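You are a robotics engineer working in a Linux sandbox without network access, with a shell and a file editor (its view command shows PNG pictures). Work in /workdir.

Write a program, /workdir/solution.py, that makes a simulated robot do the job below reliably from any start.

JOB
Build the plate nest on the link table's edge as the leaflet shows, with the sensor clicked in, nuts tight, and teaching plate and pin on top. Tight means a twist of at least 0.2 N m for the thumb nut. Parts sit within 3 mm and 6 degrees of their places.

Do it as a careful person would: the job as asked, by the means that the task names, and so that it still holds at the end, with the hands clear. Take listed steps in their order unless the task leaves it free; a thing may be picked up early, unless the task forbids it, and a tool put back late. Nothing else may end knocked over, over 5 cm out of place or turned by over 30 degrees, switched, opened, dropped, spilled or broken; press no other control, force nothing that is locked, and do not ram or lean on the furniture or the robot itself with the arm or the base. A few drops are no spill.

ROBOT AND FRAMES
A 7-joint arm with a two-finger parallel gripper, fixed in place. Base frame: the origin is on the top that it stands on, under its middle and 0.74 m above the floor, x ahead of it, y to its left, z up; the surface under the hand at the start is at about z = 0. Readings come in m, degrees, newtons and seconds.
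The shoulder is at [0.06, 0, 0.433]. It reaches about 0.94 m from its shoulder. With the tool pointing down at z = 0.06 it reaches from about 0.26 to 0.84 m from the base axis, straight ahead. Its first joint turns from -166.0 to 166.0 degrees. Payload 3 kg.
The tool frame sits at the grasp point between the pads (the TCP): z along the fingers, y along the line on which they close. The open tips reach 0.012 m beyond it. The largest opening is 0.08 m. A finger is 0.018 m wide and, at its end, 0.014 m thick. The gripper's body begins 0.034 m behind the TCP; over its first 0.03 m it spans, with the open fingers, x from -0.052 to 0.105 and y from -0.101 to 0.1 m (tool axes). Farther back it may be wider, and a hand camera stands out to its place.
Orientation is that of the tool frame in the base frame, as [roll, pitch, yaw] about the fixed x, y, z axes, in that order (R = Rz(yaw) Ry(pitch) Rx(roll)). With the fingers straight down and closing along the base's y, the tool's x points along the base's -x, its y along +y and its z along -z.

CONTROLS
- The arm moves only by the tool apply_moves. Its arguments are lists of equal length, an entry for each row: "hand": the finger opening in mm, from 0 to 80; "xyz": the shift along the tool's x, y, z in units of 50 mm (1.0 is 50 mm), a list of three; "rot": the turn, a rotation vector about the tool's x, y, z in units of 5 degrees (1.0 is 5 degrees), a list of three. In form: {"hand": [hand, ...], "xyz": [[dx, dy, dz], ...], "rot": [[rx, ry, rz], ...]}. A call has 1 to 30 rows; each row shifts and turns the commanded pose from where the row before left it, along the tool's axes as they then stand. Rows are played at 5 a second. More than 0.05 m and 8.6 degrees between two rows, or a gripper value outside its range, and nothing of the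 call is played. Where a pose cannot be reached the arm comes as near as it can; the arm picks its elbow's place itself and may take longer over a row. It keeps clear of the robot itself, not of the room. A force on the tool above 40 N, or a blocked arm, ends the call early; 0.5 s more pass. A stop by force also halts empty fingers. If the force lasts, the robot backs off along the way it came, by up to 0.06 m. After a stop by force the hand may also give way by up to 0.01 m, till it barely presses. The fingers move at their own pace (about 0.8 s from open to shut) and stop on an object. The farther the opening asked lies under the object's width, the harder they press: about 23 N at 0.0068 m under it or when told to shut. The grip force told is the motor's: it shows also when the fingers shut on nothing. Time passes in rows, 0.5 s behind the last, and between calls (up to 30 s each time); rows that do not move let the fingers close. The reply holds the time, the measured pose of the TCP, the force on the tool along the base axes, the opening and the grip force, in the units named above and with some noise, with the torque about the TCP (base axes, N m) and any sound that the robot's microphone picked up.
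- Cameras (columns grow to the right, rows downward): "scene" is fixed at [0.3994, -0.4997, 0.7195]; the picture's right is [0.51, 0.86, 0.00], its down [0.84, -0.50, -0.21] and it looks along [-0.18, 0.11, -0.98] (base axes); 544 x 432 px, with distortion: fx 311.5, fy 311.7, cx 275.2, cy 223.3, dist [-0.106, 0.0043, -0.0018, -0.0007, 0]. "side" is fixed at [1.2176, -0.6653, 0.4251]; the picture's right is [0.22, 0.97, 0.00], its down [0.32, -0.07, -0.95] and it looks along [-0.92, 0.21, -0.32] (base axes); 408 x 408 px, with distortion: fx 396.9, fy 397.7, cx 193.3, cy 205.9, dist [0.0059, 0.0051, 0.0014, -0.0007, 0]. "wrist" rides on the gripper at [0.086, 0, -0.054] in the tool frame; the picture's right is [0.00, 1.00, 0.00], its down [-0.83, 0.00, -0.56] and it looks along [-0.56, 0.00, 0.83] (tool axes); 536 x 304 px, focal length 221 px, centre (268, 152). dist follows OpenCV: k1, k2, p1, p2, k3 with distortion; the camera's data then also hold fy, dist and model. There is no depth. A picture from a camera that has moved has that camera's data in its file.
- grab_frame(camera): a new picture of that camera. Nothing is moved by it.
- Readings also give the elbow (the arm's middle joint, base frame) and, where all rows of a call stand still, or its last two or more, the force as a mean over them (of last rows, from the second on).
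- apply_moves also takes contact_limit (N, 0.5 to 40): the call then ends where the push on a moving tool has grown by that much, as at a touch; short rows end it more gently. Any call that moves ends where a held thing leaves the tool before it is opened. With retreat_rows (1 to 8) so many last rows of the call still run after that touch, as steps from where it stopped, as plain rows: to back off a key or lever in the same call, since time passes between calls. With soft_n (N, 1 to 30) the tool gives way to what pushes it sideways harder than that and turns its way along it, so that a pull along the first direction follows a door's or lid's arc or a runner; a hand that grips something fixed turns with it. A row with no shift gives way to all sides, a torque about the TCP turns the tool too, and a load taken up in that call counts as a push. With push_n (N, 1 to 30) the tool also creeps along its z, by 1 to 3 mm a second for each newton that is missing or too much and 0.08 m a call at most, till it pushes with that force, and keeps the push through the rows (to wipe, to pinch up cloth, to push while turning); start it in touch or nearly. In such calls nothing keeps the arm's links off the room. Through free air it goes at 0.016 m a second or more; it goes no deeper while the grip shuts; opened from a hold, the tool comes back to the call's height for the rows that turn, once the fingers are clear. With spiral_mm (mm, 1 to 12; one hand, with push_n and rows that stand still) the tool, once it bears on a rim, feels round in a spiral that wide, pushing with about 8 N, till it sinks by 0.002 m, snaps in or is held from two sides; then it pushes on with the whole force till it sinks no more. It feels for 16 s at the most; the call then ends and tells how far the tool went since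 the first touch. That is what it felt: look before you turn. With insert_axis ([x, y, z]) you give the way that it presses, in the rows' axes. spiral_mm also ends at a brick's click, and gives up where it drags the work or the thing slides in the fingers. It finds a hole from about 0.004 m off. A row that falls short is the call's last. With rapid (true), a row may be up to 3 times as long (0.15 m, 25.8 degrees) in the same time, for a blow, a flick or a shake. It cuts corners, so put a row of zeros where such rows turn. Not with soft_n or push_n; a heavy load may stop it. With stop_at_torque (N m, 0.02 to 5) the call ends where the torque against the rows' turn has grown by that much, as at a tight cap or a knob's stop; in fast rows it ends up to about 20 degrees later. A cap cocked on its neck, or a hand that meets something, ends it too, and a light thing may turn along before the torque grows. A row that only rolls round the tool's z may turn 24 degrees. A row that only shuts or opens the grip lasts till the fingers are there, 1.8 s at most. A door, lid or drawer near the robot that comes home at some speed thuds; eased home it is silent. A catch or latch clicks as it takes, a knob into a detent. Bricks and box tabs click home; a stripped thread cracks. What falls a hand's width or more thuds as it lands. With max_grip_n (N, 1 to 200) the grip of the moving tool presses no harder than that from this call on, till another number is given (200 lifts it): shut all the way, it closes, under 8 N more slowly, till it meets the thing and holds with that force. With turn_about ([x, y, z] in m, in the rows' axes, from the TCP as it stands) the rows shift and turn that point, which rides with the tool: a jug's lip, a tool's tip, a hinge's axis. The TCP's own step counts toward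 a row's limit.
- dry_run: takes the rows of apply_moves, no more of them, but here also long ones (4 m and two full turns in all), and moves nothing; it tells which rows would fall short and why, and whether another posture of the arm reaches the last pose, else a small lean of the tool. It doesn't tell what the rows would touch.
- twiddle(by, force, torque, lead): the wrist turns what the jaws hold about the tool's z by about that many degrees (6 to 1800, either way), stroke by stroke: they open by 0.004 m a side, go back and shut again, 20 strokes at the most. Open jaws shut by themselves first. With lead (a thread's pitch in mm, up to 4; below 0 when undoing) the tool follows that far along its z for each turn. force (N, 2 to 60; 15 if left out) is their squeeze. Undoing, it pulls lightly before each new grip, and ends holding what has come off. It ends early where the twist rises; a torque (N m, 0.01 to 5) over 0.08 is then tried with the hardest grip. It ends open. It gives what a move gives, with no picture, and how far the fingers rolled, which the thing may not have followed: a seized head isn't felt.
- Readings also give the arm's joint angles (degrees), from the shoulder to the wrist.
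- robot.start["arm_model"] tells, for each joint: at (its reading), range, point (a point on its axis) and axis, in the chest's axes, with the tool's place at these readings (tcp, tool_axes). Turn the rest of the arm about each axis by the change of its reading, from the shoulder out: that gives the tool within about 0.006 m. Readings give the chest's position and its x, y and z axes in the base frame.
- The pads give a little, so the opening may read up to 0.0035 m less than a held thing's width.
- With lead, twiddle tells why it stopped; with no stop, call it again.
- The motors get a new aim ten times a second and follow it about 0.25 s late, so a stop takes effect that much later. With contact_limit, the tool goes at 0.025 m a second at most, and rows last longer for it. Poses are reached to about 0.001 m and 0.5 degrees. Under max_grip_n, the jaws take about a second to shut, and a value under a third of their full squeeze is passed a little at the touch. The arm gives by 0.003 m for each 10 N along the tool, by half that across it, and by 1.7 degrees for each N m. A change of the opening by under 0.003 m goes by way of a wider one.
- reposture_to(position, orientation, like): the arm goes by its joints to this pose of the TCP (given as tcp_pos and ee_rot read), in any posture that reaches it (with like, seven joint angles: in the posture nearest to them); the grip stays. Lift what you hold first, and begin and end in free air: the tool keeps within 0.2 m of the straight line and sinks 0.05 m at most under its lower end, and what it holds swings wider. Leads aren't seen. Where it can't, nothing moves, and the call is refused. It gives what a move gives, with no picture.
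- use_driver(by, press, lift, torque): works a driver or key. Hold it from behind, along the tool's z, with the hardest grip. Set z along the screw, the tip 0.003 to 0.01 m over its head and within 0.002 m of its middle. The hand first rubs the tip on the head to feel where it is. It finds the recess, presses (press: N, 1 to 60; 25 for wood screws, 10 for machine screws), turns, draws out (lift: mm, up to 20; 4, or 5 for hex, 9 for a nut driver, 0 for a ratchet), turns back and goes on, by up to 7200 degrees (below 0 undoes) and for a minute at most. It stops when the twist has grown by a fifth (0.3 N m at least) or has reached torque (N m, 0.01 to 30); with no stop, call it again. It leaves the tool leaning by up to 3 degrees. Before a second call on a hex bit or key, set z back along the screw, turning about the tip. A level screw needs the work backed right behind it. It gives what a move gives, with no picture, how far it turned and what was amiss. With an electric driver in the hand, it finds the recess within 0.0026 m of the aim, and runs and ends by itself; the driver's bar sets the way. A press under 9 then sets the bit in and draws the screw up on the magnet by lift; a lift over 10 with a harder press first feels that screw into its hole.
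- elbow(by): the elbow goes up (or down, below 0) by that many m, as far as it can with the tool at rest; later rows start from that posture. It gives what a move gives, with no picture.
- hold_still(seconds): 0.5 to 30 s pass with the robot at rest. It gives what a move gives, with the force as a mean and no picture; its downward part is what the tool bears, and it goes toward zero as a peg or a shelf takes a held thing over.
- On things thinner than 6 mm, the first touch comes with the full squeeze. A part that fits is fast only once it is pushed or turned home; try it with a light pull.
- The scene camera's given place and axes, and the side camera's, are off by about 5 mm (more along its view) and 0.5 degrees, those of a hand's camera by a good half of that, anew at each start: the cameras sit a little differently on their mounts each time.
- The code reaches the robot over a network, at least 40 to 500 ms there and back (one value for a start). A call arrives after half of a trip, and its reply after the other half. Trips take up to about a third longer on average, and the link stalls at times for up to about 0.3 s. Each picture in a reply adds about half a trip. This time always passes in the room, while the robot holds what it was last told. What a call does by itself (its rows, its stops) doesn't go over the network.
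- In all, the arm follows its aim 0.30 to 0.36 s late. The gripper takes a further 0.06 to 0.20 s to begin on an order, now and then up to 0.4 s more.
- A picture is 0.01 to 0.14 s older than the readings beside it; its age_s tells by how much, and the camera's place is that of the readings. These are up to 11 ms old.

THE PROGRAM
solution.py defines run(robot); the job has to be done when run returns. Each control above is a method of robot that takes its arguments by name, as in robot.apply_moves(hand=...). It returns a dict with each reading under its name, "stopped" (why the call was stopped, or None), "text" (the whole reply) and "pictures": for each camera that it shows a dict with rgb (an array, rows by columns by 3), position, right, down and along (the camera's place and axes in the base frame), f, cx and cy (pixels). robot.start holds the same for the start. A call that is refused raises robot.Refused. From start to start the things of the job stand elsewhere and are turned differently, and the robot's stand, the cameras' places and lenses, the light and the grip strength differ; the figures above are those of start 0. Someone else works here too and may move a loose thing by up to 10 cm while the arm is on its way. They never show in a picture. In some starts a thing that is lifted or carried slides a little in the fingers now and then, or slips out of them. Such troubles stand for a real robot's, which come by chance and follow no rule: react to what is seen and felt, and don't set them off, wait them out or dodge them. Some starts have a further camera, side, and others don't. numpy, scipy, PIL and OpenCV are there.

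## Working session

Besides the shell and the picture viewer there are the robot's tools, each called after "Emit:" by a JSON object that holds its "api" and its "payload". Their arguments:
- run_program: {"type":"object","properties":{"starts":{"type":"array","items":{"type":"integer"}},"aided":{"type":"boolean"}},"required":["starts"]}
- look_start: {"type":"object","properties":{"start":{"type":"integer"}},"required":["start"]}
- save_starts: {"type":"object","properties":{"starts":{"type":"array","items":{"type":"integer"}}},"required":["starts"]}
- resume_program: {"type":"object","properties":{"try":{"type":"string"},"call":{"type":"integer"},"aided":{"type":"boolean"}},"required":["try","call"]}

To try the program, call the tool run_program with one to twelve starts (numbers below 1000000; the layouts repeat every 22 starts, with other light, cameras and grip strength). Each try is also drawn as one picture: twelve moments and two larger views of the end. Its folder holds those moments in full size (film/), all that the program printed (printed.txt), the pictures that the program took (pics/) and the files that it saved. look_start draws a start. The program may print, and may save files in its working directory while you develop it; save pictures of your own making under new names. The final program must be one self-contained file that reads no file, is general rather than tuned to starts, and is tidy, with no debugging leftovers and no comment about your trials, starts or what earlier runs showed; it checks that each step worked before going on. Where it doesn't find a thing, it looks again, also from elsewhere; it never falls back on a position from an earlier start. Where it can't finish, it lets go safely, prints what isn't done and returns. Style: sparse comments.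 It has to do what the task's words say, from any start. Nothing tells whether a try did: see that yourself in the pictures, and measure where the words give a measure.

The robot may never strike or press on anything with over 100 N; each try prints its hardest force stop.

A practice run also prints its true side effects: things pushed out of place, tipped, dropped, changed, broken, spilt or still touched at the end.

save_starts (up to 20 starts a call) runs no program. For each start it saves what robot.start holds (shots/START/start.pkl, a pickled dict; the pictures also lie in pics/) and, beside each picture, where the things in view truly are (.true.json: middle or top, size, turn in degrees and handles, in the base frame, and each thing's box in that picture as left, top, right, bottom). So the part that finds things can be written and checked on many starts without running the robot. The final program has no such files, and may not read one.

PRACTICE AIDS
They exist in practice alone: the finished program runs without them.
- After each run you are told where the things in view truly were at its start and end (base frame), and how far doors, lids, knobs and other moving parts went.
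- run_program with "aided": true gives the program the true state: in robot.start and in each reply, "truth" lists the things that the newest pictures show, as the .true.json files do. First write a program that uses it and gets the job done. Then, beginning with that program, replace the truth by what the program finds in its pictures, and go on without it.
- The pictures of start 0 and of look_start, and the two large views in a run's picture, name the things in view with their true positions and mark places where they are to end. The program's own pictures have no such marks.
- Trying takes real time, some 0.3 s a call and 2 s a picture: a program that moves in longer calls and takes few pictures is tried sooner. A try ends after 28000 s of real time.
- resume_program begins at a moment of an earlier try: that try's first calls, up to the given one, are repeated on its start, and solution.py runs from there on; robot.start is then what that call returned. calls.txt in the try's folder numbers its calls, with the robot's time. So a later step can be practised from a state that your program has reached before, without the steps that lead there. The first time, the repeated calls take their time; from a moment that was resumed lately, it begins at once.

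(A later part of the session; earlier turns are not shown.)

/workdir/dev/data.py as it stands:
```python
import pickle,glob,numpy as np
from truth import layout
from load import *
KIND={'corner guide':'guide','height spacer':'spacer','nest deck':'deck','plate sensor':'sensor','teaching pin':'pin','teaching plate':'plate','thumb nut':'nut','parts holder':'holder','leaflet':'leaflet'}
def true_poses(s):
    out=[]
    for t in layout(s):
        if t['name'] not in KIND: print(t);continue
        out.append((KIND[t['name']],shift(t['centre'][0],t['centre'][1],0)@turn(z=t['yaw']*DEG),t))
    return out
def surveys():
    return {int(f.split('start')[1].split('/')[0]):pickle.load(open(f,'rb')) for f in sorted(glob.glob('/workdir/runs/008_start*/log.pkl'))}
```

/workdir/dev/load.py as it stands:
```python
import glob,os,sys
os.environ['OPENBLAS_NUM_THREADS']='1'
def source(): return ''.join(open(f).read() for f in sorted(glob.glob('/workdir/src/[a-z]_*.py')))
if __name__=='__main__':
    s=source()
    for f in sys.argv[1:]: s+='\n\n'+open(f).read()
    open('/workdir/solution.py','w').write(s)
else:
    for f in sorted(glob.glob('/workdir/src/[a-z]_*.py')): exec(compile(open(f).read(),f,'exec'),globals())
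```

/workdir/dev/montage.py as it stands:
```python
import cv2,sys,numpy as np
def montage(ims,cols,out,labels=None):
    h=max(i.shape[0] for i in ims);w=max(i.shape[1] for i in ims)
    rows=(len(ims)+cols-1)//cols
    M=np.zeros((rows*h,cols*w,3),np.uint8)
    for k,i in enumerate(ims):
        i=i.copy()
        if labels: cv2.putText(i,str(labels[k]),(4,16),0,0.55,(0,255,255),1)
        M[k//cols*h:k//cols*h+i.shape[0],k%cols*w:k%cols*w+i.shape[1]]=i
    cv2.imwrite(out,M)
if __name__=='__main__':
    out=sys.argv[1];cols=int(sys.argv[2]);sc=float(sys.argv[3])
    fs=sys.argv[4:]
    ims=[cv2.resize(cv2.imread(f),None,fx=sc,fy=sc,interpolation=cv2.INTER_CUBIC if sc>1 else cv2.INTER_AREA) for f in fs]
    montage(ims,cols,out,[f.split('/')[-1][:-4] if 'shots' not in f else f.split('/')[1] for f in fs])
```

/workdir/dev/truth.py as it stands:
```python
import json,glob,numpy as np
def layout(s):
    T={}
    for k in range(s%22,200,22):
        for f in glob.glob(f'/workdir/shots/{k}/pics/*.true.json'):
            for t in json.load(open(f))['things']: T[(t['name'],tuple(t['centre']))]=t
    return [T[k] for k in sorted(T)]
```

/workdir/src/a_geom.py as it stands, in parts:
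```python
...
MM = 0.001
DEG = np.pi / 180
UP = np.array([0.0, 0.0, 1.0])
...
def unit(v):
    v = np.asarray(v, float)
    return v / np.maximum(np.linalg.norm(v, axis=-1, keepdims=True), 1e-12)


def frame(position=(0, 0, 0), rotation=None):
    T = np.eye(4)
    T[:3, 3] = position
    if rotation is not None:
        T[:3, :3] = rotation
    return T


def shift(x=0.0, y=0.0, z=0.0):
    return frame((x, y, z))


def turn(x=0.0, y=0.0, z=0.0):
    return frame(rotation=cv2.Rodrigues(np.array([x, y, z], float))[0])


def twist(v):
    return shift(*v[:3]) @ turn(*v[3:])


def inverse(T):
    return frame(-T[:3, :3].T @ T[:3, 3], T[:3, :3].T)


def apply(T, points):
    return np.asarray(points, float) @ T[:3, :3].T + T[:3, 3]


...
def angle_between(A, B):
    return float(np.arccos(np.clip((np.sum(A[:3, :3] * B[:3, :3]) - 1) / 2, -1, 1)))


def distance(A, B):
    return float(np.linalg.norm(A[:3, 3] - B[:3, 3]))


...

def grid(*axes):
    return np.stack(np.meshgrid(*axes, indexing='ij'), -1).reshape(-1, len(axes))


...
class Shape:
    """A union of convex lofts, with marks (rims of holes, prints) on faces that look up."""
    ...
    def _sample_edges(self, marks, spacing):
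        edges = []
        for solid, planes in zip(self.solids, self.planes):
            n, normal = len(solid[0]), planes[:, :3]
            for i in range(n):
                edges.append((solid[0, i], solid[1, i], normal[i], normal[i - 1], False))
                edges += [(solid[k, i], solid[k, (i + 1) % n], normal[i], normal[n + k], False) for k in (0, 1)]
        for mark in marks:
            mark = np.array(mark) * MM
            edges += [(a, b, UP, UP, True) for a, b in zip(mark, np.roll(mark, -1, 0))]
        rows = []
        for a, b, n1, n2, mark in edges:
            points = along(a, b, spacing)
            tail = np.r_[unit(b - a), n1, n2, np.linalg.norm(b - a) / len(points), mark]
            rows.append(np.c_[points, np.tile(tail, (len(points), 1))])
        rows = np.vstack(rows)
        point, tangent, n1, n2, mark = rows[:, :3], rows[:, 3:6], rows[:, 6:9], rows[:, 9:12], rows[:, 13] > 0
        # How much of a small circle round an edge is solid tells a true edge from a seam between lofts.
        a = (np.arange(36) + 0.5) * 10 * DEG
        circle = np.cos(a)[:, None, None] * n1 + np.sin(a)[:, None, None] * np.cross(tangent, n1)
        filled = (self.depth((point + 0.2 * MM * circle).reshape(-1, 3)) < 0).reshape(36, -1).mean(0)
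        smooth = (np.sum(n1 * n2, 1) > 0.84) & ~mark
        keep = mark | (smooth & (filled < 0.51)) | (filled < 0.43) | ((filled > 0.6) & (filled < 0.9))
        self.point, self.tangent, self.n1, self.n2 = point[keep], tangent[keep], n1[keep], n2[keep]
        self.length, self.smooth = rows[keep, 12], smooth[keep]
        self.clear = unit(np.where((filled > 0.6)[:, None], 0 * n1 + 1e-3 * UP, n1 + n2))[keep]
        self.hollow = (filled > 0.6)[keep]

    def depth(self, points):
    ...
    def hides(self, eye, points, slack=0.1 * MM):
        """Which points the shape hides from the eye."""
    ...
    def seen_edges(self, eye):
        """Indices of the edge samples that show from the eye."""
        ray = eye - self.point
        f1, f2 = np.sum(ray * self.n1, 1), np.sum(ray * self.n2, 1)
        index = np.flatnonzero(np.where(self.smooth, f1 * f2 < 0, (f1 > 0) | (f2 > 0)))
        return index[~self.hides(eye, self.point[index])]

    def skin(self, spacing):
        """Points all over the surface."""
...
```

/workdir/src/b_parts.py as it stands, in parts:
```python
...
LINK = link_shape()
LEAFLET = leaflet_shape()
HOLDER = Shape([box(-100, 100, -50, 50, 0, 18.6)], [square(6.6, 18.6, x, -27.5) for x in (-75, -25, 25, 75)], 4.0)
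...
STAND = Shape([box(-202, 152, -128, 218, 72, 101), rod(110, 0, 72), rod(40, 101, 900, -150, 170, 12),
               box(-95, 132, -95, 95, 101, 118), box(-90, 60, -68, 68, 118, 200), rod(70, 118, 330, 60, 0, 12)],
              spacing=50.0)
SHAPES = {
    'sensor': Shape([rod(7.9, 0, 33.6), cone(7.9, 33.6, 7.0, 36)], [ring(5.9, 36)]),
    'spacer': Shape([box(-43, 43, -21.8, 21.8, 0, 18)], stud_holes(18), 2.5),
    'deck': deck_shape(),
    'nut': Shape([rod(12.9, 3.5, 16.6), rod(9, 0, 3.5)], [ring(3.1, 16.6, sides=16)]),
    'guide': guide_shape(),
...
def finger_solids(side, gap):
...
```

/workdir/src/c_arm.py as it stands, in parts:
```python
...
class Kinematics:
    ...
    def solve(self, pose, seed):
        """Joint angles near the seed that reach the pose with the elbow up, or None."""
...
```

View /workdir/view/a.png

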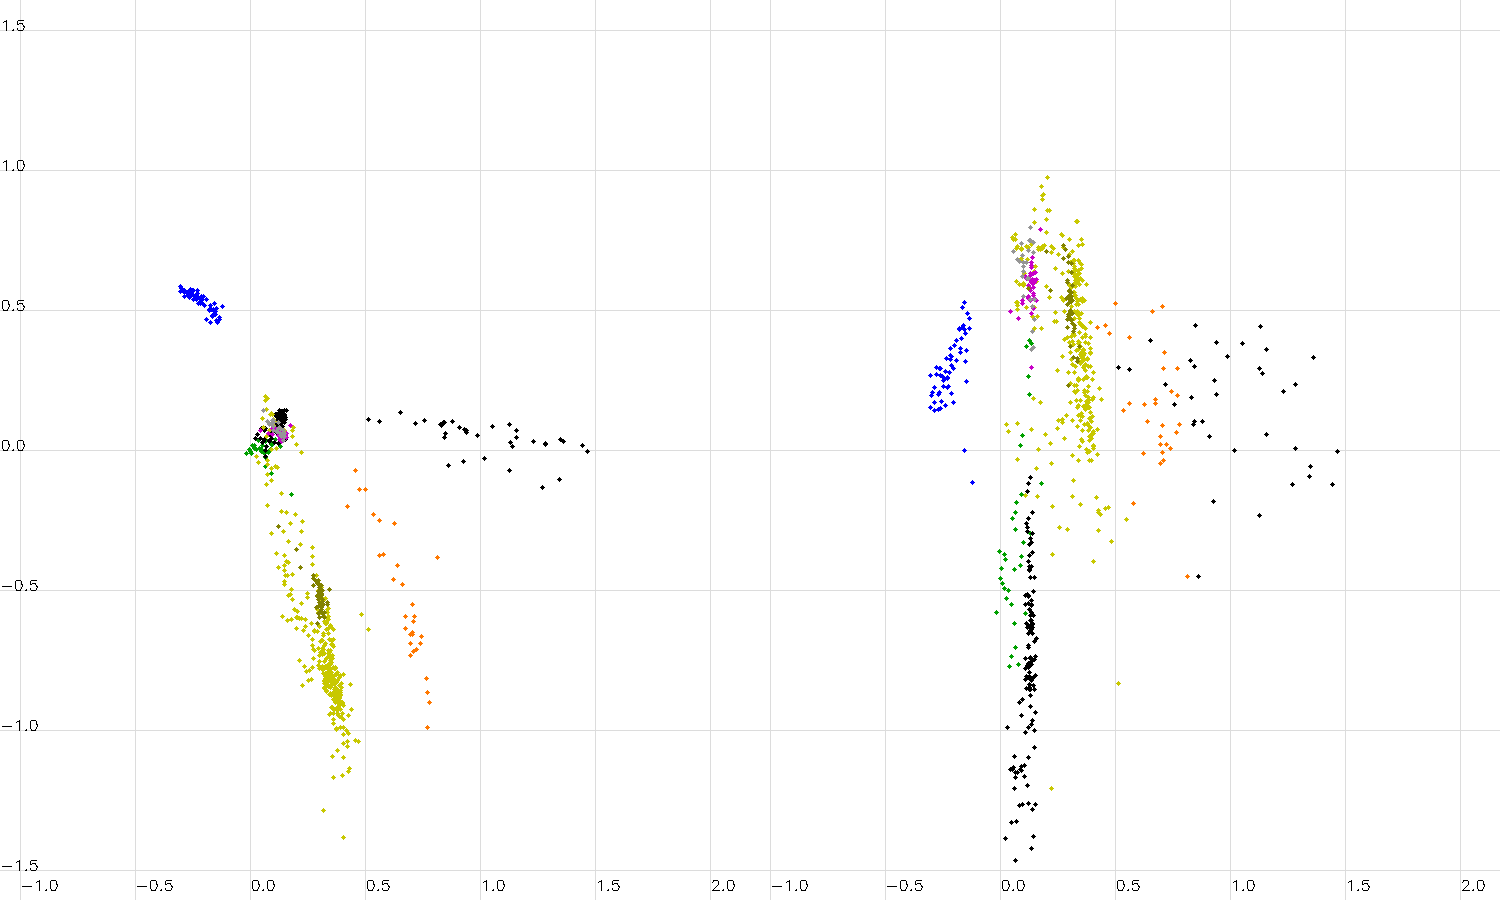

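```bash
cd /workdir && python3 - <<'E'
import re
s=open('src/a_geom.py').read()
s=s.replace("""        self.clear = unit(np.where((filled > 0.6)[:, None], 0 * n1 + 1e-3 * UP, n1 + n2))[keep]
        self.hollow = (filled > 0.6)[keep]
""","")
s=s.replace('''def grid(*axes):''','''def ramp(x, zero, one):
    return np.clip((x - zero) / (one - zero), 0, 1)


def thinned(items, most):
    return items[::len(items) // most + 1]


def grid(*axes):''')
open('src/a_geom.py','w').write(s)
E
cat >> src/b_parts.py <<'E'


def rests(shape, *turns):
    """Poses in which a shape lies on z = 0 with its middle over the origin."""
    poses = [turn(*np.radians(t)) @ shift(*-shape.centre) for t in turns]
    return [shift(z=-apply(T, shape.corners)[:, 2].min()) @ T for T in poses]


class Thing:
    """Something in the scene. Its fold is the number of alike turns about its z; 0 if it is round."""

    def __init__(self, name, shape, colour, fold=1, tumbles=()):
        self.name, self.shape, self.colour, self.fold = name, shape, colour, fold
        self.kind = name.split()[-1]
        self.rests = [np.eye(4)] + rests(shape, *tumbles)
        self.skin = shape.skin(max(4 * MM, shape.radius / 22))
        self.spots = thinned(shape.centre + 0.9 * (self.skin[len(shape.corners):] - shape.centre), 60)
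        self.pose = None
        self.seated = False

    def __repr__(self):
        return self.name

    @property
    def centre(self):
        return apply(self.pose, self.shape.centre)


def kit():
    side, over = (0, 90, 0), (180, 0, 0)
    sides = (side, (0, -90, 0), (90, 0, 0), (-90, 0, 0))
    table = [('sensor', 'orange', 0, (side, over)), ('spacer', 'blue', 2, ((90, 0, 0),)), ('deck', 'white', 2, ()),
             ('first nut', 'yellow', 0, (side, over)), ('second nut', 'yellow', 0, (side, over)),
             ('red guide', 'red', 1, sides), ('first black guide', 'black', 1, sides),
             ('second black guide', 'black', 1, sides), ('third black guide', 'black', 1, sides),
             ('plate', 'yellow', 2, ()), ('pin', 'steel', 0, (side,))]
    return [Thing(name, SHAPES[name.split()[-1]], *rest) for name, *rest in table]
E
cat > src/d_view.py <<'E'


# ---------------------------------------------------------------- pictures

def camera_pose(picture):
    axes = np.c_[picture['right'], picture['down'], picture['along']]
    return frame(picture['position'], Rotation.from_matrix(axes).as_matrix())


def log_colours(picture):
    return np.log(cv2.GaussianBlur(picture['rgb'].astype(np.float32), (0, 0), 0.7) + 6)


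def greenish(logs):
    green = logs[..., 1] - (logs[..., 0] + logs[..., 2]) / 2
    return (green > 0.08) & (green < 0.33) & (np.abs(logs[..., 0] - logs[..., 2]) < 0.6) & (logs[..., 1] > 4.1)


def sample(image, pixels, method=cv2.INTER_LINEAR):
    pixels = pixels.astype(np.float32)
    return cv2.remap(image, pixels.reshape(-1, pixels.shape[-2], 2), None, method, borderMode=cv2.BORDER_REPLICATE)


class Lens:
    """What the wrist pictures share: how the camera truly sits, and the colour of the table in them."""

    def __init__(self):
        self.mount = np.zeros(6)
        self.table, self.share = np.log([120.0, 132.0, 114.0]), 0.02

    def balanced(self, logs):
        table = greenish(logs)
        if table.mean() > self.share:
            self.table, self.share = np.median(logs[table], 0), table.mean()
        logs = logs - self.table.astype(np.float32)
        table &= np.ptp(logs, axis=2) < 0.05
        return logs - (np.float32(np.median(logs[table])) if table.mean() > 0.03 else 0)


class View:
    def __init__(self, picture, lens, tool, gap):
        self.lens, self.given, self.tool = lens, camera_pose(picture), tool
        self.focal, self.centre = picture['f'], np.array([picture['cx'], picture['cy']]) - 0.5
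        self.size = np.array(picture['rgb'].shape[1::-1])
        self.image = cv2.GaussianBlur(picture['rgb'].astype(np.float32), (0, 0), 0.6)
        self.fingers = Shape(finger_solids(-1, gap) + finger_solids(1, gap), spacing=100.0)
        self.colours = self._classify(lens.balanced(log_colours(picture)))
        gx, gy = (cv2.Sobel(self.image, cv2.CV_32F, *order, scale=0.125) for order in ((1, 0), (0, 1)))
        xx, yy, xy = (gx * gx).sum(2), (gy * gy).sum(2), (gx * gy).sum(2)
        self.faint = 2 * np.sqrt(np.percentile(xx + yy, 30)) + 0.012 * (self.image.mean(2) + 30)
        self.edges = {0: np.dstack([xx - yy, 2 * xy]) / (xx + yy + self.faint ** 2)[..., None].astype(np.float32)}
        self.update()

    def update(self):
        self.pose = self.given @ twist(self.lens.mount)
        self.eye, self.inverse = self.pose[:3, 3], inverse(self.pose)

    @staticmethod
    def _classify(logs):
        red, blue, bright = logs[..., 0] - logs[..., 1], logs[..., 2] - logs[..., 1], logs.max(2)
        strength, hue = np.hypot(red - 0.13, blue - 0.1), np.degrees(np.arctan2(blue - 0.1, red - 0.13))
        table = ramp(np.hypot(red, blue), 0.11, 0.06)
        grey = ramp(strength, 0.22, 0.14) * (1 - table)
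        colours = {name: ramp(strength, 0.2, 0.3) * ramp(np.abs(hue - middle), width + 3, width - 3)
                   for name, middle, width in (('red', 0, 17), ('orange', -41, 23), ('yellow', -84, 20), ('blue', 125, 35))}
        colours.update(table=table, white=grey * ramp(bright, 0.0, 0.2), black=grey * ramp(bright, -0.05, -0.25))
        ground = cv2.medianBlur(np.clip(128 + 60 * logs, 0, 255).astype(np.uint8), 31)
        odd = np.abs(logs - (ground - np.float32(128)) / 60).max(2)
        colours['steel'] = ramp(odd, 0.06, 0.16) * ramp(strength, 0.3, 0.22)
        return colours

    def edge_map(self, blur):
        """Strength and doubled angle of the picture's edges."""
        if blur not in self.edges:
            self.edges[blur] = cv2.GaussianBlur(self.edges[0], (0, 0), blur) * np.float32(np.hypot(1, blur / 2))
        return self.edges[blur]

    def project(self, points):
        local = apply(self.inverse, points)
        return local[..., :2] / np.maximum(local[..., 2:], 1e-3) * self.focal + self.centre

    def frames(self, pixels, margin=3):
        return np.all((pixels > margin) & (pixels < self.size - 1 - margin), axis=-1)

    def on_plane(self, pixels, height):
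        rays = np.c_[(np.reshape(pixels, (-1, 2)) - self.centre) / self.focal, np.ones(np.size(pixels) // 2)]
        rays = rays @ self.pose[:3, :3].T
        return self.eye + rays * (height - self.eye[2]) / np.minimum(rays[:, 2:], -1e-3)

    def shows(self, points, others):
        """Which points lie in the picture with neither a finger nor another thing before them."""
        shown = self.frames(self.project(points))
        blockers = [(self.fingers, self.tool, -0.7 * MM)] + [(t.shape, t.pose, 0.3 * MM) for t in others]
        for shape, pose, slack in blockers:
            if shown.any():
                to_local = inverse(pose)
                shown[shown] = ~shape.hides(apply(to_local, self.eye), apply(to_local, points[shown]), slack)
        return shown

    def blockers(self, centre, radius, things):
        """The things that come near the line of sight to a ball."""
        ray = centre - self.eye
        gaps = [np.linalg.norm(self.eye + np.clip((t.centre - self.eye) @ ray / (ray @ ray), 0, 1) * ray - t.centre)
                for t in things]
        return [t for t, gap in zip(things, gaps) if gap < radius + t.shape.radius]

    def outline(self, shape, pose, others, most=10000):
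        """The shape's edge samples that show: points, their normals in the picture and their lengths in pixels."""
        index = shape.seen_edges(apply(inverse(pose), self.eye))
        stride = len(index) // most + 1
        index = index[::stride]
        index = index[self.shows(apply(pose, shape.point[index]), others)]
        points = apply(pose, shape.point[index])
        step = self.project(points + 1e-4 * shape.tangent[index] @ pose[:3, :3].T) - self.project(points)
        lengths = np.linalg.norm(step, axis=1) * 1e4 * shape.length[index] * stride
        return points, unit(step * 1e6)[:, ::-1] * (1, -1), lengths

    def mask(self, things, grow):
        """The pixels that the fingers and these things cover."""
        mask = np.zeros(self.image.shape[:2], np.uint8)
        for shape, pose in [(self.fingers, self.tool)] + [(t.shape, t.pose) for t in things]:
            for solid in shape.solids:
                corners = apply(pose, solid.reshape(-1, 3))
                if len(corners) <= 8:
                    t = np.linspace(0, 1, 9)[:, None, None, None]
                    corners = (t * corners[:, None] + (1 - t) * corners).reshape(-1, 3)
                corners = corners[apply(self.inverse, corners)[:, 2] > 0.02]
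                if len(corners) > 2:
                    cv2.fillConvexPoly(mask, cv2.convexHull(np.round(self.project(corners)).astype(np.int32)), 1)
        return cv2.dilate(mask, cv2.getStructuringElement(cv2.MORPH_ELLIPSE, (2 * grow + 1,) * 2)) > 0

    def offsets(self, pixels, normals, spread):
        """How far along each normal the likeliest edge lies, and how much it counts."""
        steps = np.arange(-int(10 * spread) - 4, int(10 * spread) + 5) * 0.25
        line = pixels[:, None] + steps[:, None] * normals[:, None]
        sideways = normals[:, None, ::-1] * (1, -1)
        profile = sum(sample(self.image, line + k * sideways, cv2.INTER_CUBIC) for k in (-1, 0, 1)) / 3
        slope = np.linalg.norm(profile[:, 4:] - profile[:, :-4], axis=2)
        before, slope, after, steps = slope[:, :-2], slope[:, 1:-1], slope[:, 2:], steps[3:-3]
        faint = sample(self.faint, pixels[None])[0][:, None]
        worth = (slope >= before) * (slope > after) * (slope > faint) * slope / (slope + 3 * faint)
        best = np.arange(len(pixels)), np.argmax(worth * np.exp(-0.5 * (steps / (1.5 * spread)) ** 2), axis=1)
        bend = np.minimum(before[best] - 2 * slope[best] + after[best], -1e-6)
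        offsets = steps[best[1]] + 0.25 * np.clip(0.5 * (before[best] - after[best]) / bend, -1, 1)
        return offsets, worth[best] / (1 + (offsets / (0.8 * spread)) ** 2) ** 2


# ---------------------------------------------------------------- fitting shapes to pictures

LYING = np.array([20 * MM, 20 * MM, 0.01 * MM, 0.01 * DEG, 0.01 * DEG, 30 * DEG])
MOUNT = np.array([3 * MM] * 3 + [0.3 * DEG] * 3)


def sweep(thing, poses, moves, views, others, blur=0, most=90):
    """Edge and colour agreement, and the pixels of edge behind it, for each pose shifted by each move."""
    edge, length, colour, area = np.zeros((4, len(poses), len(moves)))
    centres = np.array([apply(pose, thing.shape.centre) for pose in poses])
    radius = thing.shape.radius + np.linalg.norm(centres - centres.mean(0), axis=1).max()
    for view in views:
        depth = max(apply(view.inverse, centres.mean(0))[2], 0.01)
        if not view.frames(view.project(centres.mean(0)), -1.5 * view.focal * radius / depth):
            continue
        near = view.blockers(centres.mean(0), radius, others)
        edges = view.edge_map(round(2 * blur * view.focal / depth) / 2)
        for i, pose in enumerate(poses):
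            points, normals, lengths = view.outline(thing.shape, pose, near, most)
            if len(points):
                pixels = view.project(points + moves[:, None])
                doubled = np.c_[normals[:, 0] ** 2 - normals[:, 1] ** 2, 2 * normals[:, 0] * normals[:, 1]]
                weights = view.frames(pixels) * lengths
                edge[i] += np.sum(np.sum(sample(edges, pixels) * doubled, 2) * weights, 1)
                length[i] += weights.sum(1)
                spots = apply(pose, thing.spots)
                spots = spots[view.shows(spots, near)]
                if len(spots):
                    pixels = view.project(spots + moves[:, None])
                    weights = view.frames(pixels) / depth
                    colour[i] += np.sum(sample(view.colours[thing.colour], pixels) * weights, 1)
                    area[i] += weights.sum(1)
    return edge / (length + 25), colour / (area + 10), length


def judge(thing, pose, views, others):
    return [float(x[0, 0]) for x in sweep(thing, [pose], np.zeros((1, 3)), views, others, most=10000)]


def equations(view, shape, pose, pivot, others, spread):
    """Normal equations for a twist of the shape in the pivot's frame, followed by a twist of the camera."""
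    points, normals, lengths = view.outline(shape, pose, view.blockers(apply(pose, shape.centre), shape.radius, others), 500)
    if len(points) < 4:
        return np.zeros((12, 12)), np.zeros(12)
    offsets, weights = view.offsets(view.project(points), normals, spread)
    local = apply(view.inverse, points)
    slope = np.c_[normals, -np.sum(normals * local[:, :2], 1) / local[:, 2]] * view.focal / local[:, 2:]
    turned = slope @ (inverse(pivot) @ view.pose)[:3, :3].T
    J = np.c_[turned, np.cross(apply(inverse(pivot), points), turned), -slope, -np.cross(local, slope)]
    weights = weights * np.minimum(lengths, 5) / 3
    return J.T @ (J * weights[:, None]), J.T @ (weights * offsets)


def refine(shape, pose, views, others, leeway=LYING, pivot=None, spread=2.0):
    """Pulls a pose onto the edges in the pictures; leeway is how far it may shift and turn in the pivot's frame."""
    pivot = shift(*apply(pose, shape.centre)) if pivot is None else pivot
    change, start = np.zeros(6), inverse(pivot) @ pose
    for spread in np.geomspace(spread, 0.7, 5).tolist() + [0.7]:
        H, g = np.diag(leeway ** -2.0), -change / leeway ** 2
        for view in views:
            matrix, vector = equations(view, shape, pose, pivot @ shift(*change[:3]), others, spread)
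            H, g = H + matrix[:6, :6], g + vector[:6]
        change = change + np.linalg.solve(H, g)
        pose = pivot @ twist(change) @ start
    return pose


def calibrate(lens, things, views, scene, spreads):
    """Fits the camera's seat together with the places of things that were seen from several sides."""
    for spread in spreads:
        weights = np.r_[np.tile(LYING, len(things)), MOUNT] ** -2.0
        H, g = np.diag(weights), -weights * np.r_[np.zeros(6 * len(things)), lens.mount]
        for i, thing in enumerate(things):
            index = np.r_[6 * i:6 * i + 6, -6:0]
            for view in views:
                matrix, vector = equations(view, thing.shape, thing.pose, shift(*thing.centre),
                                           [t for t in scene if t is not thing], spread)
                H[np.ix_(index, index)] += matrix
                g[index] += vector
        change = np.linalg.solve(H, g).reshape(-1, 6)
        for thing, step in zip(things, change):
            thing.pose = shift(*thing.centre) @ twist(step) @ shift(*-thing.centre) @ thing.pose
        lens.mount = lens.mount + change[-1]
        for view in views:
            view.update()
E
cat > src/e_find.py <<'E'


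# ---------------------------------------------------------------- finding things

def disc(radius, step):
    count = int(radius / step)
    moves = grid(*[np.arange(-count, count + 1) * step] * 2, [0.0])
    return moves[np.linalg.norm(moves, axis=1) <= radius + 1e-9]


def headings(thing, rest, step):
    """The ways a thing can be turned while it lies in one of its rests."""
    upright = abs(rest[2, 2]) > 0.9
    span = 2 * np.pi / max(thing.fold, 1)
    count = 1 if upright and not thing.fold else int(np.ceil(span * thing.shape.radius / step))
    return [turn(z=span * i / count) @ rest for i in range(count)]


def search(thing, poses, reach, step, views, others, tries=2):
    """The best fit within reach of the poses, with its edge and colour agreement."""
    moves = disc(reach, step)
    edge, colour, _ = sweep(thing, poses, moves, views, others, 0.6 * step, 50)
    scores = edge + 0.6 * colour
    depth = min(np.linalg.norm(view.eye - poses[0][:3, 3]) for view in views)
    fits = []
    for i in np.argsort(-scores.max(1))[:tries]:
        pose = shift(*moves[scores[i].argmax()]) @ poses[i]
        pose = refine(thing.shape, pose, views, others, spread=np.clip(0.7 * step * views[0].focal / depth, 1.2, 6))
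        fits.append(Fit(thing, pose, views, others))
    return max(fits, key=lambda fit: fit.score)


class Fit:
    def __init__(self, thing, pose, views, others):
        self.pose = pose
        self.edge, self.colour, self.pixels = judge(thing, pose, views, others)
        self.score = self.edge + 0.3 * self.colour


def blobs(view, colour, covered, least):
    """Middles and areas of the patches of a colour that nothing known accounts for."""
    mask = ((view.colours[colour] > 0.5) & ~covered).astype(np.uint8)
    if colour in ('black', 'steel', 'white'):
        mask = cv2.morphologyEx(mask, cv2.MORPH_OPEN, np.ones((3, 3), np.uint8))
    _, _, stats, middles = cv2.connectedComponentsWithStats(mask)
    return [(middle, area) for middle, area in zip(middles[1:], stats[1:, 4]) if area >= least]
E
cat > dev/t1.py <<'E'
import sys,time;sys.path.insert(0,'dev')
from data import *
from montage import montage
S=surveys();ims=[]
for s in (3,8,6):
    lens=Lens()
    V=[View(l['pic'],lens,l['pose'],l['gap']) for l in S[s]['log']]
    for v in V[1:3]:
        c=v.colours;pal=dict(red=(0,0,255),orange=(0,140,255),yellow=(0,255,255),blue=(255,0,0),table=(0,90,0),white=(255,255,255),black=(130,0,130))
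        ims.append(np.clip(sum(c[k][...,None]*np.array(p) for k,p in pal.items()),0,255).astype('u1'))
        ims.append(cv2.cvtColor((c['steel']*255).astype('u1'),cv2.COLOR_GRAY2BGR));ims[-1][v.mask([],2)]//=2;ims[-1][v.mask([],2),2]+=60
        ims.append(cv2.cvtColor((np.linalg.norm(v.edges[0],axis=2)*255).astype('u1'),cv2.COLOR_GRAY2BGR))
montage(ims,3,'view/a.png')
E
python3 dev/t1.py
```

```text
(no output)
```

View /workdir/view/a.png

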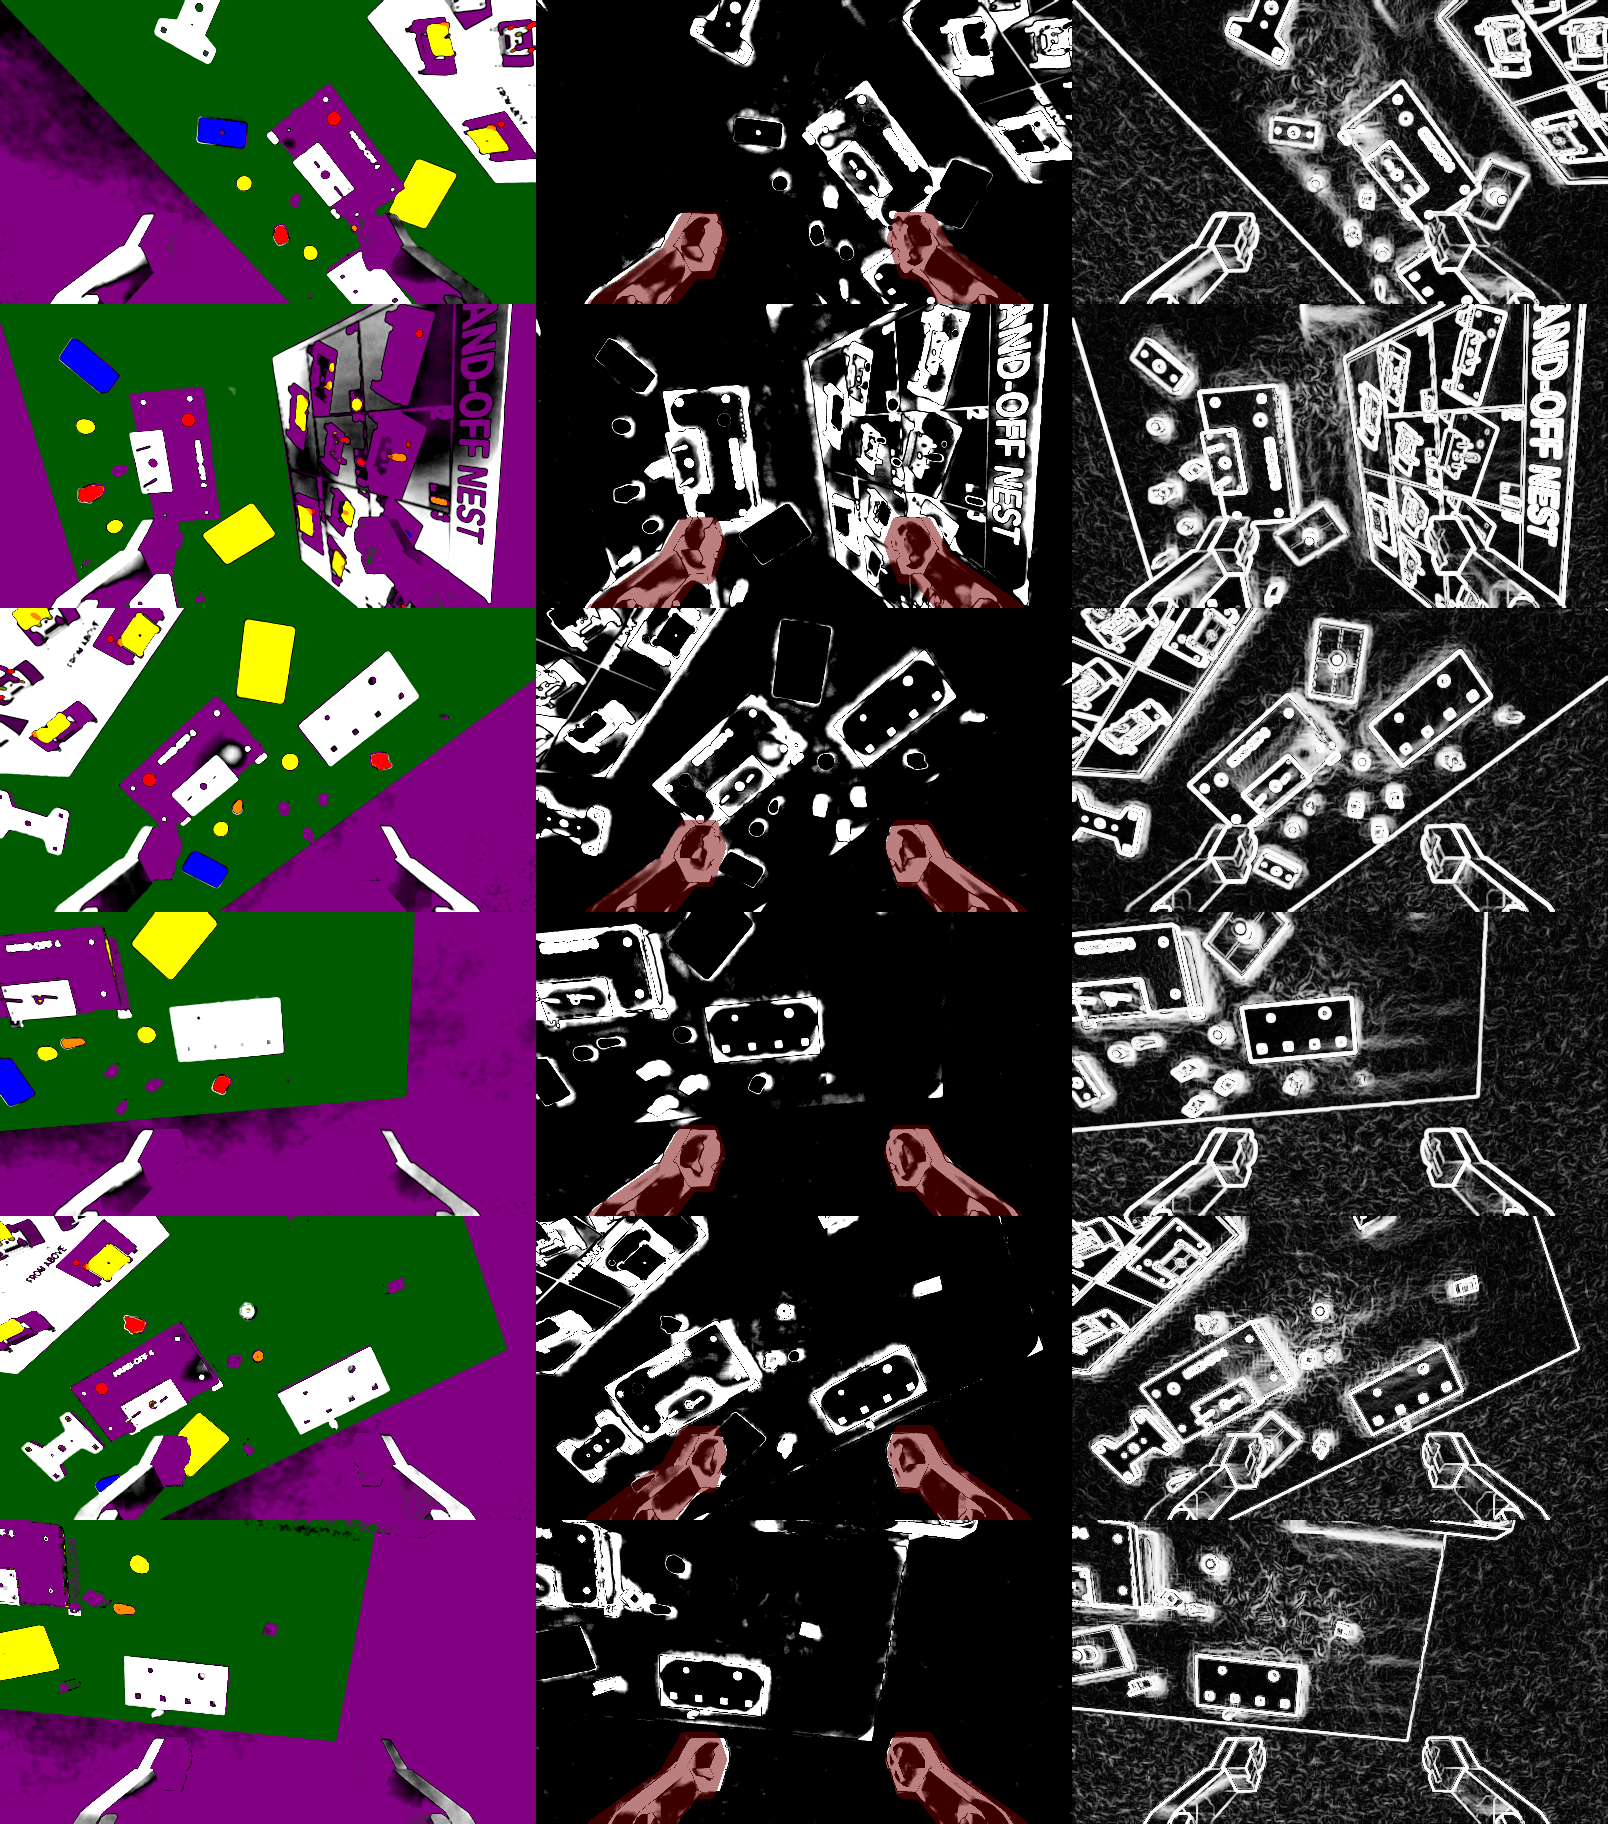

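```bash
cd /workdir && python3 - <<'E'
s=open('src/d_view.py').read()
a=s.index("        gx, gy = (cv2.Sobel");b=s.index("        self.update()\n\n    def update")
s=s[:a]+"""        self.edges = {0: self._thin_edges()}
"""+s[b:]
s=s.replace('''    def edge_map(self, blur):''','''    def _thin_edges(self):
        gx, gy = (cv2.Sobel(self.image, cv2.CV_32F, *order, scale=0.125) for order in ((1, 0), (0, 1)))
        xx, yy, xy = (gx * gx).sum(2), (gy * gy).sum(2), (gx * gy).sum(2)
        power = xx + yy + 1e-3
        self.faint = 2 * np.sqrt(np.percentile(power, 30)) + 0.012 * (self.image.mean(2) + 30)
        across = np.arctan2(2 * xy, xx - yy) / 2
        step = 1.6 * np.dstack([np.cos(across), np.sin(across)])
        pixels = np.dstack(np.meshgrid(*map(np.arange, self.size)))
        beside = np.maximum(sample(power, pixels + step), sample(power, pixels - step))
        weight = ramp(power / beside, 0.7, 1.3) / (power + 2 * self.faint ** 2)
        return np.dstack([(xx - yy) * weight, 2 * xy * weight]).astype(np.float32)

    def edge_map(self, blur):''')
s=s.replace("np.float32(np.hypot(1, blur / 2))","np.float32(np.hypot(1, blur))")
open('src/d_view.py','w').write(s)
E
cat >> src/e_find.py <<'E'


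def distinct(points, apart):
    kept = []
    for point in points:
        if all(np.linalg.norm(point - other) > apart for other in kept):
            kept.append(point)
    return kept


class Scene:
    """Where everything is believed to be."""

    def __init__(self):
        self.link = Thing('link table', LINK, 'black')
        self.leaflet = Thing('leaflet', LEAFLET, 'white')
        self.holder = Thing('parts holder', HOLDER, 'white')
        self.stand = Thing('stand', STAND, 'black')
        self.stand.pose = np.eye(4)
        self.parts = kit()
        self.table = np.zeros((0, 2), np.float32)

    def known(self, *but):
        things = [self.stand, self.leaflet, self.link, self.holder] + self.parts
        return [t for t in things if t.pose is not None and t not in but]

    def missing(self):
        return [t for t in [self.leaflet, self.link, self.holder] + self.parts if t.pose is None]

    def add_table(self, points):
        points = np.vstack([self.table, points[np.linalg.norm(points[:, :2], axis=1) < 1.3, :2]])
        if len(points):
            self.table = cv2.convexHull(points.astype(np.float32))[:, 0]

    def inland(self, points):
        """Distance from the table's edge, below 0 beyond it."""
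        inward = unit(np.roll(self.table, -1, 0) - self.table)[:, ::-1] * (-1, 1)
        return (np.atleast_2d(points)[:, :2] @ inward.T - np.sum(self.table * inward, 1)).min(1)

    def room_for(self, thing, pose):
        skin = apply(pose, thing.skin)
        return self.inland(apply(pose, thing.shape.centre))[0] > -0.01 and all(
            t.shape.depth(apply(inverse(t.pose), skin)).min() > -3.5 * MM for t in self.known(thing))

    def link_fits(self, views):
        """The link table shows by its red dot on black."""
        dot, seeds = np.array([-70, 72.1, 44.9]) * MM, []
        for view in views:
            dark = cv2.blur(view.colours['black'], (25, 25))
            for middle, area in blobs(view, 'red', view.mask(self.known(), 2), 12):
                seed = view.on_plane(middle, dot[2])[0]
                size = area * (apply(view.inverse, seed)[2] / view.focal) ** 2 / (np.pi * (7 * MM) ** 2)
                if 0.5 < size < 2.5:
                    seeds.append((-sample(dark, middle[None, None])[0, 0], tuple(seed)))
        for seed in distinct([np.array(seed) for _, seed in sorted(seeds)], 8 * MM)[:6]:
            poses = [shift(*seed) @ turn(z=a) @ shift(*-dot) for a in np.arange(0, 360, 4) * DEG]
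            yield search(self.link, poses, 5 * MM, 5 * MM, views, self.known())

    def leaflet_fits(self, views):
        """The leaflet is the one big white sheet."""
        places = grid(*[np.arange(-1.1, 1.1, 0.03)] * 2, [0.0])
        places = places[self.inland(places) > -0.05]
        face = grid(np.linspace(-0.19, 0.19, 6), np.linspace(0.07, 0.93, 4))
        face = np.c_[face[:, 0], -0.096 + 0.153 * face[:, 1], 0.265 * face[:, 1]]
        yaws = np.arange(0, 360, 10) * DEG
        votes = np.zeros((len(yaws), len(places)))
        for view in views:
            vote = (view.colours['white'] - 2 * view.colours['table']) * ~view.mask(self.known(), 2)
            vote = cv2.blur(vote.astype(np.float32), (15, 15))
            for i, yaw in enumerate(yaws):
                pixels = view.project(apply(turn(z=yaw), face) + places[:, None])
                votes[i] += np.sum(sample(vote, pixels) * view.frames(pixels), 1)
        for i in np.argsort(-votes.max(1))[:4]:
            poses = [shift(*places[votes[i].argmax()]) @ turn(z=yaws[i] + a * DEG) for a in (-6, -3, 0, 3, 6)]
            yield search(self.leaflet, poses, 0.08, 8 * MM, views, self.known())

    def seeds(self, thing, views):
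        """Places where a patch of the thing's colour and about its size lies unaccounted for."""
        found, extent = [], thing.shape.high - thing.shape.low
        for view in views:
            for middle, area in blobs(view, thing.colour, view.mask(self.known(thing), 2), 9):
                seed = view.on_plane(middle, thing.shape.centre[2])[0]
                size = area * (apply(view.inverse, seed)[2] / view.focal) ** 2 / (extent[0] * extent[1])
                if 0.15 < size < 3 + 2 * extent[2] / extent[0] and self.inland(seed)[0] > -0.005:
                    found.append((abs(np.log(size)), tuple(seed * (1, 1, 0))))
        return distinct([np.array(seed) for _, seed in sorted(found)], 0.3 * thing.shape.radius)[:25]

    def fits(self, thing, views):
        if thing is self.link or thing is self.leaflet:
            yield from self.link_fits(views) if thing is self.link else self.leaflet_fits(views)
            return
        step = max(2.5 * MM, thing.shape.radius / 16)
        for seed in self.seeds(thing, views):
            for rest in thing.rests[:1]:
                poses = [shift(*seed) @ pose for pose in headings(thing, rest, 2.5 * step)]
                yield search(thing, poses, 0.5 * thing.shape.radius + 3 * MM, step, views, self.known(thing))
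E
cat > dev/t2.py <<'E'
import sys,time;sys.path.insert(0,'dev')
from data import *
from montage import montage
S=surveys()
for s in [int(a) for a in sys.argv[1:]] or S:
    lens=Lens();t0=time.time()
    V=[View(l['pic'],lens,l['pose'],l['gap']) for l in S[s]['log']]
    sc=Scene();TP=true_poses(s)
    for v in V:
        m=cv2.erode((v.colours['table']>.9).astype('u1'),np.ones((7,7),'u1'));m[v.mask([],8)]=0
        sc.add_table(v.on_plane(np.argwhere(m)[:,::-1],0))
    print('start',s,round(time.time()-t0,1))
    by={t.name:t for t in sc.parts}
    for th in [sc.link,sc.leaflet,sc.holder]+[by[n] for n in('deck','plate','spacer','red guide','sensor','first nut','second nut','first black guide','second black guide','third black guide','pin')]:
        t0=time.time()
        F=sorted([f for f in sc.fits(th,V)],key=lambda f:-f.score);n=len(F)
        F=[f for f in F if sc.room_for(th,f.pose)]
        if not F: print('  ',th,'none');continue
        th.pose=F[0].pose
        def err(f):
            c=[(np.linalg.norm((f.pose-T)[:2,3])/MM,angle_between(f.pose,T)/DEG) for k,T,t in TP if k==th.kind]
            return min(c) if c else (0,0)
        alt=[f for f in F if err(f)[0]>12]
        d=lambda f:f'e{f.edge:.2f} c{f.colour:.2f} px{f.pixels:4.0f} err {err(f)[0]:5.1f} {err(f)[1]:4.0f}'
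        if th is sc.link: alt=[f for f in F if distance(f.pose,F[0].pose)>.01]
        print(f'  {th.name:19}',d(F[0]),'|',d(alt[0]) if alt else '',n,f'{time.time()-t0:.1f}s')
        if th.name=='plate':
            calibrate(lens,[sc.link,sc.holder,by['deck'],th],V,sc.known(),(2,1.5,1,.7,.7));print('   mount',(lens.mount[:3]/MM).round(1),(lens.mount[3:]/DEG).round(2))
E
python3 dev/t2.py 1 4 8
```

```text
start 1 1.9
  link table          e0.51 c0.71 px3928 err   0.0    0 | e0.05 c0.24 px2367 err   0.0    0 6 30.1s
  leaflet             e0.13 c0.68 px3043 err  12.7    6 | e0.13 c0.68 px3043 err  12.7    6 4 3.8s
  parts holder        e0.51 c0.94 px1989 err   0.0    0 |  3 5.3s
  deck                e0.64 c0.86 px1295 err   0.9    0 | e0.09 c0.62 px1102 err 176.2   26 2 2.4s
  plate               e0.45 c0.99 px2416 err   2.1    1 |  1 2.4s
   mount [ 0.7 -2.7  1.3] [ 0.06  0.08 -0.35]
  spacer              e0.62 c0.95 px 667 err   3.5  180 |  2 2.3s
  red guide           e0.31 c0.84 px 389 err   4.1    1 |  2 2.1s
  sensor              e0.29 c0.84 px 168 err   2.7  119 |  1 0.2s
  first nut           e0.60 c0.96 px 266 err   3.9   11 | e0.04 c0.10 px 321 err 490.9   11 4 0.7s
  second nut          e0.54 c0.96 px 305 err   4.3    2 | e0.04 c0.10 px 321 err 490.9   11 2 0.5s
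  first black guide   e0.36 c0.63 px 467 err   3.8    3 | e0.06 c0.85 px  95 err 460.0  122 15 17.6s
  second black guide  e0.40 c0.42 px 624 err   4.2    2 | e0.06 c0.85 px  95 err 460.0  122 13 14.1s
  third black guide   e0.36 c0.50 px 614 err   4.0    1 | e0.06 c0.85 px  95 err 460.0  122 11 11.1s
  pin                 e0.42 c0.94 px 299 err   3.9   18 | e0.11 c0.88 px  61 err 295.3   11 25 5.5s
start 4 1.6
  link table          e0.45 c0.71 px4266 err   0.0    0 | e0.02 c0.23 px2792 err   0.0    0 3 13.9s
  leaflet             e0.47 c0.66 px1638 err   2.6    1 | e0.09 c0.71 px1537 err  14.1    7 4 2.8s
  parts holder        e0.63 c0.91 px1577 err   0.0    0 |  3 5.5s
  deck                e0.51 c0.81 px1644 err   2.0    0 |  2 2.9s
  plate               e0.56 c0.97 px1146 err   3.1  180 |  1 1.2s
   mount [-2.8 -3.  -0.9] [0.08 0.01 0.06]
  spacer              e0.65 c0.95 px1107 err   1.4    0 |  1 1.9s
  red guide           e0.48 c0.87 px 151 err   0.9    0 |  1 0.6s
  sensor              e0.22 c0.91 px 141 err   1.2   86 |  1 0.2s
  first nut           e0.56 c0.98 px 529 err   1.4   23 |  2 0.5s
  second nut          e0.55 c0.97 px 334 err   0.2   87 |  1 0.3s
  first black guide   e0.48 c0.66 px 461 err   1.9    1 | e0.08 c0.00 px  14 err 498.8   80 5 6.6s
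  second black guide  e0.39 c0.65 px 483 err   1.2    2 | e0.08 c0.00 px  14 err 498.8   80 4 5.5s
  third black guide   e0.41 c0.52 px1154 err   1.3    0 | e0.08 c0.00 px  14 err 498.8   80 3 4.3s
  pin                 e0.24 c0.83 px 249 err   1.9    2 | e0.14 c0.70 px 272 err 210.8    2 25 6.6s
start 8 1.7
  link table          e0.52 c0.68 px4026 err   0.0    0 | e0.05 c0.12 px2149 err   0.0    0 4 18.4s
  leaflet             e0.32 c0.68 px1496 err   6.4    1 | e0.04 c0.76 px1324 err 162.7   91 4 2.9s
  parts holder        e0.62 c0.92 px1437 err   1.8    0 | e0.06 c0.73 px1524 err 709.6   65 3 5.6s
  deck                e0.54 c0.83 px1745 err   2.2    1 | e0.08 c0.46 px 334 err 254.2    3 2 2.0s
  plate               e0.61 c0.98 px1109 err   1.7  179 |  1 1.2s
   mount [ 0.3 -1.5  0. ] [0.09 0.   0.08]
  spacer              e0.64 c0.97 px1208 err   3.2    0 |  2 3.5s
  red guide           e0.37 c0.89 px 553 err   2.6    1 |  1 1.3s
  sensor              e0.23 c0.85 px 417 err   2.6   45 |  1 0.3s
  first nut           e0.59 c0.97 px 246 err   2.8   77 |  2 0.5s
  second nut          e0.57 c0.79 px 497 err   2.2   10 |  1 0.3s
  first black guide   e0.39 c0.63 px 867 err   2.1    1 | e0.06 c0.30 px  38 err 736.6   37 9 12.9s
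  second black guide  e0.40 c0.57 px 883 err   2.4    1 | e0.06 c0.30 px  38 err 736.6   37 6 9.1s
  third black guide   e0.39 c0.52 px1096 err   2.1    1 | e0.06 c0.30 px  38 err 736.6   37 3 4.5s
  pin                 e0.20 c0.88 px  56 err 799.9  167 | e0.20 c0.88 px  56 err 799.9  167 25 6.3s
```

```bash
cd /workdir && python3 -m cProfile -s tottime dev/t2.py 4 | sed -n 17,50p; cat > dev/draw.py <<'E'
from load import *
def draw(view,things,others=None,zoom=1,box=None,poses=None):
    im=np.clip(view.image[:,:,::-1],0,255).astype('u1');lo=np.zeros(2,int)
    if box is not None:
        c,h=box;lo=np.clip((np.array(c)-h).astype(int),0,view.size-2*h);im=im[lo[1]:lo[1]+2*h,lo[0]:lo[0]+2*h]
    im=cv2.resize(im,None,fx=zoom,fy=zoom,interpolation=cv2.INTER_CUBIC)
    for i,t in enumerate(things):
        pose=t.pose if poses is None else poses[i]
        p,n,l=view.outline(t.shape,pose,[o for o in (things if others is None else others) if o is not t])
        for u in (view.project(p)-lo+.5)*zoom-.5: cv2.circle(im,tuple(u.round().astype(int)),1 if zoom>2 else 0,(255,0,255) if t.colour!='red' else (255,255,0),-1)
    return im
E
cat > /tmp/m.py <<'E'
import sys,time;sys.path.insert(0,'dev')
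from data import *
from draw import draw
from montage import montage
S=surveys();ims=[]
for s,ks in((1,(1,2,3,4)),(8,(0,1)),(3,(2,3)),(14,(0,))):
    lens=Lens();sc=Scene();sc.leaflet.pose=[T for k,T,t in true_poses(s) if k=='leaflet'][0]
    for k in ks:
        l=S[s]['log'][k];im=draw(View(l['pic'],lens,l['pose'],l['gap']),[sc.leaflet],zoom=3);ims.append(cv2.resize(cv2.dilate(im,np.ones((3,3))),None,fx=1/3,fy=1/3,interpolation=cv2.INTER_AREA))
montage(ims,3,'view/a.png')
E
python3 /tmp/m.py
```

```text
         5873997 function calls (5859271 primitive calls) in 63.543 seconds

   Ordered by: internal time

   ncalls  tottime  percall  cumtime  percall filename:lineno(function)
    31509   17.474    0.001   28.169    0.001 a_geom.py:166(hides)
   436540   11.537    0.000   11.537    0.000 {method 'reduce' of 'numpy.ufunc' objects}
   197737    4.481    0.000    4.623    0.000 a_geom.py:44(apply)
    39734    3.038    0.000    5.521    0.000 d_view.py:87(project)
    15853    2.976    0.000    2.976    0.000 {remap}
      139    2.095    0.015   37.241    0.268 d_view.py:163(sweep)
    19902    1.275    0.000    3.193    0.000 d_view.py:91(frames)
   101430    1.193    0.000    2.513    0.000 _linalg.py:2623(norm)
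     2030    1.130    0.001    4.213    0.002 d_view.py:141(offsets)
     7566    0.958    0.000   15.218    0.002 a_geom.py:179(seen_edges)
     7566    0.866    0.000   30.201    0.004 d_view.py:116(outline)
     3726    0.782    0.000    2.610    0.001 d_view.py:109(blockers)
    11351    0.779    0.000   18.775    0.002 d_view.py:99(shows)
    67840    0.740    0.000    0.740    0.000 _methods.py:98(_clip)
    11954    0.708    0.000    0.916    0.000 _index_tricks_impl.py:344(__getitem__)
    36214    0.668    0.000    1.476    0.000 a_geom.py:40(inverse)
     8120    0.537    0.000    2.395    0.000 d_view.py:146(<genexpr>)
    43009    0.436    0.000    0.592    0.000 _twodim_base_impl.py:176(eye)
    61388    0.379    0.000    2.024    0.000 fromnumeric.py:69(_wrapreduction)
     3108    0.341    0.000   18.854    0.006 d_view.py:196(equations)
    42987    0.335    0.000    0.927    0.000 a_geom.py:20(frame)
    60810    0.313    0.000    2.374    0.000 fromnumeric.py:2338(sum)
    67840    0.305    0.000    1.441    0.000 fromnumeric.py:2241(clip)
    30449    0.262    0.000    0.262    0.000 {method 'astype' of 'numpy.ndarray' objects}
      559    0.253    0.000    0.523    0.001 a_geom.py:162(depth)
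    39075    0.247    0.000    0.793    0.000 numeric.py:680(flatnonzero)
   131774    0.244    0.000    4.122    0.000 {method 'max' of 'numpy.ndarray' objects}
       90    0.232    0.003    0.871    0.010 d_view.py:127(mask)
   112014    0.230    0.000    1.454    0.000 fromnumeric.py:51(_wrapfunc)
```

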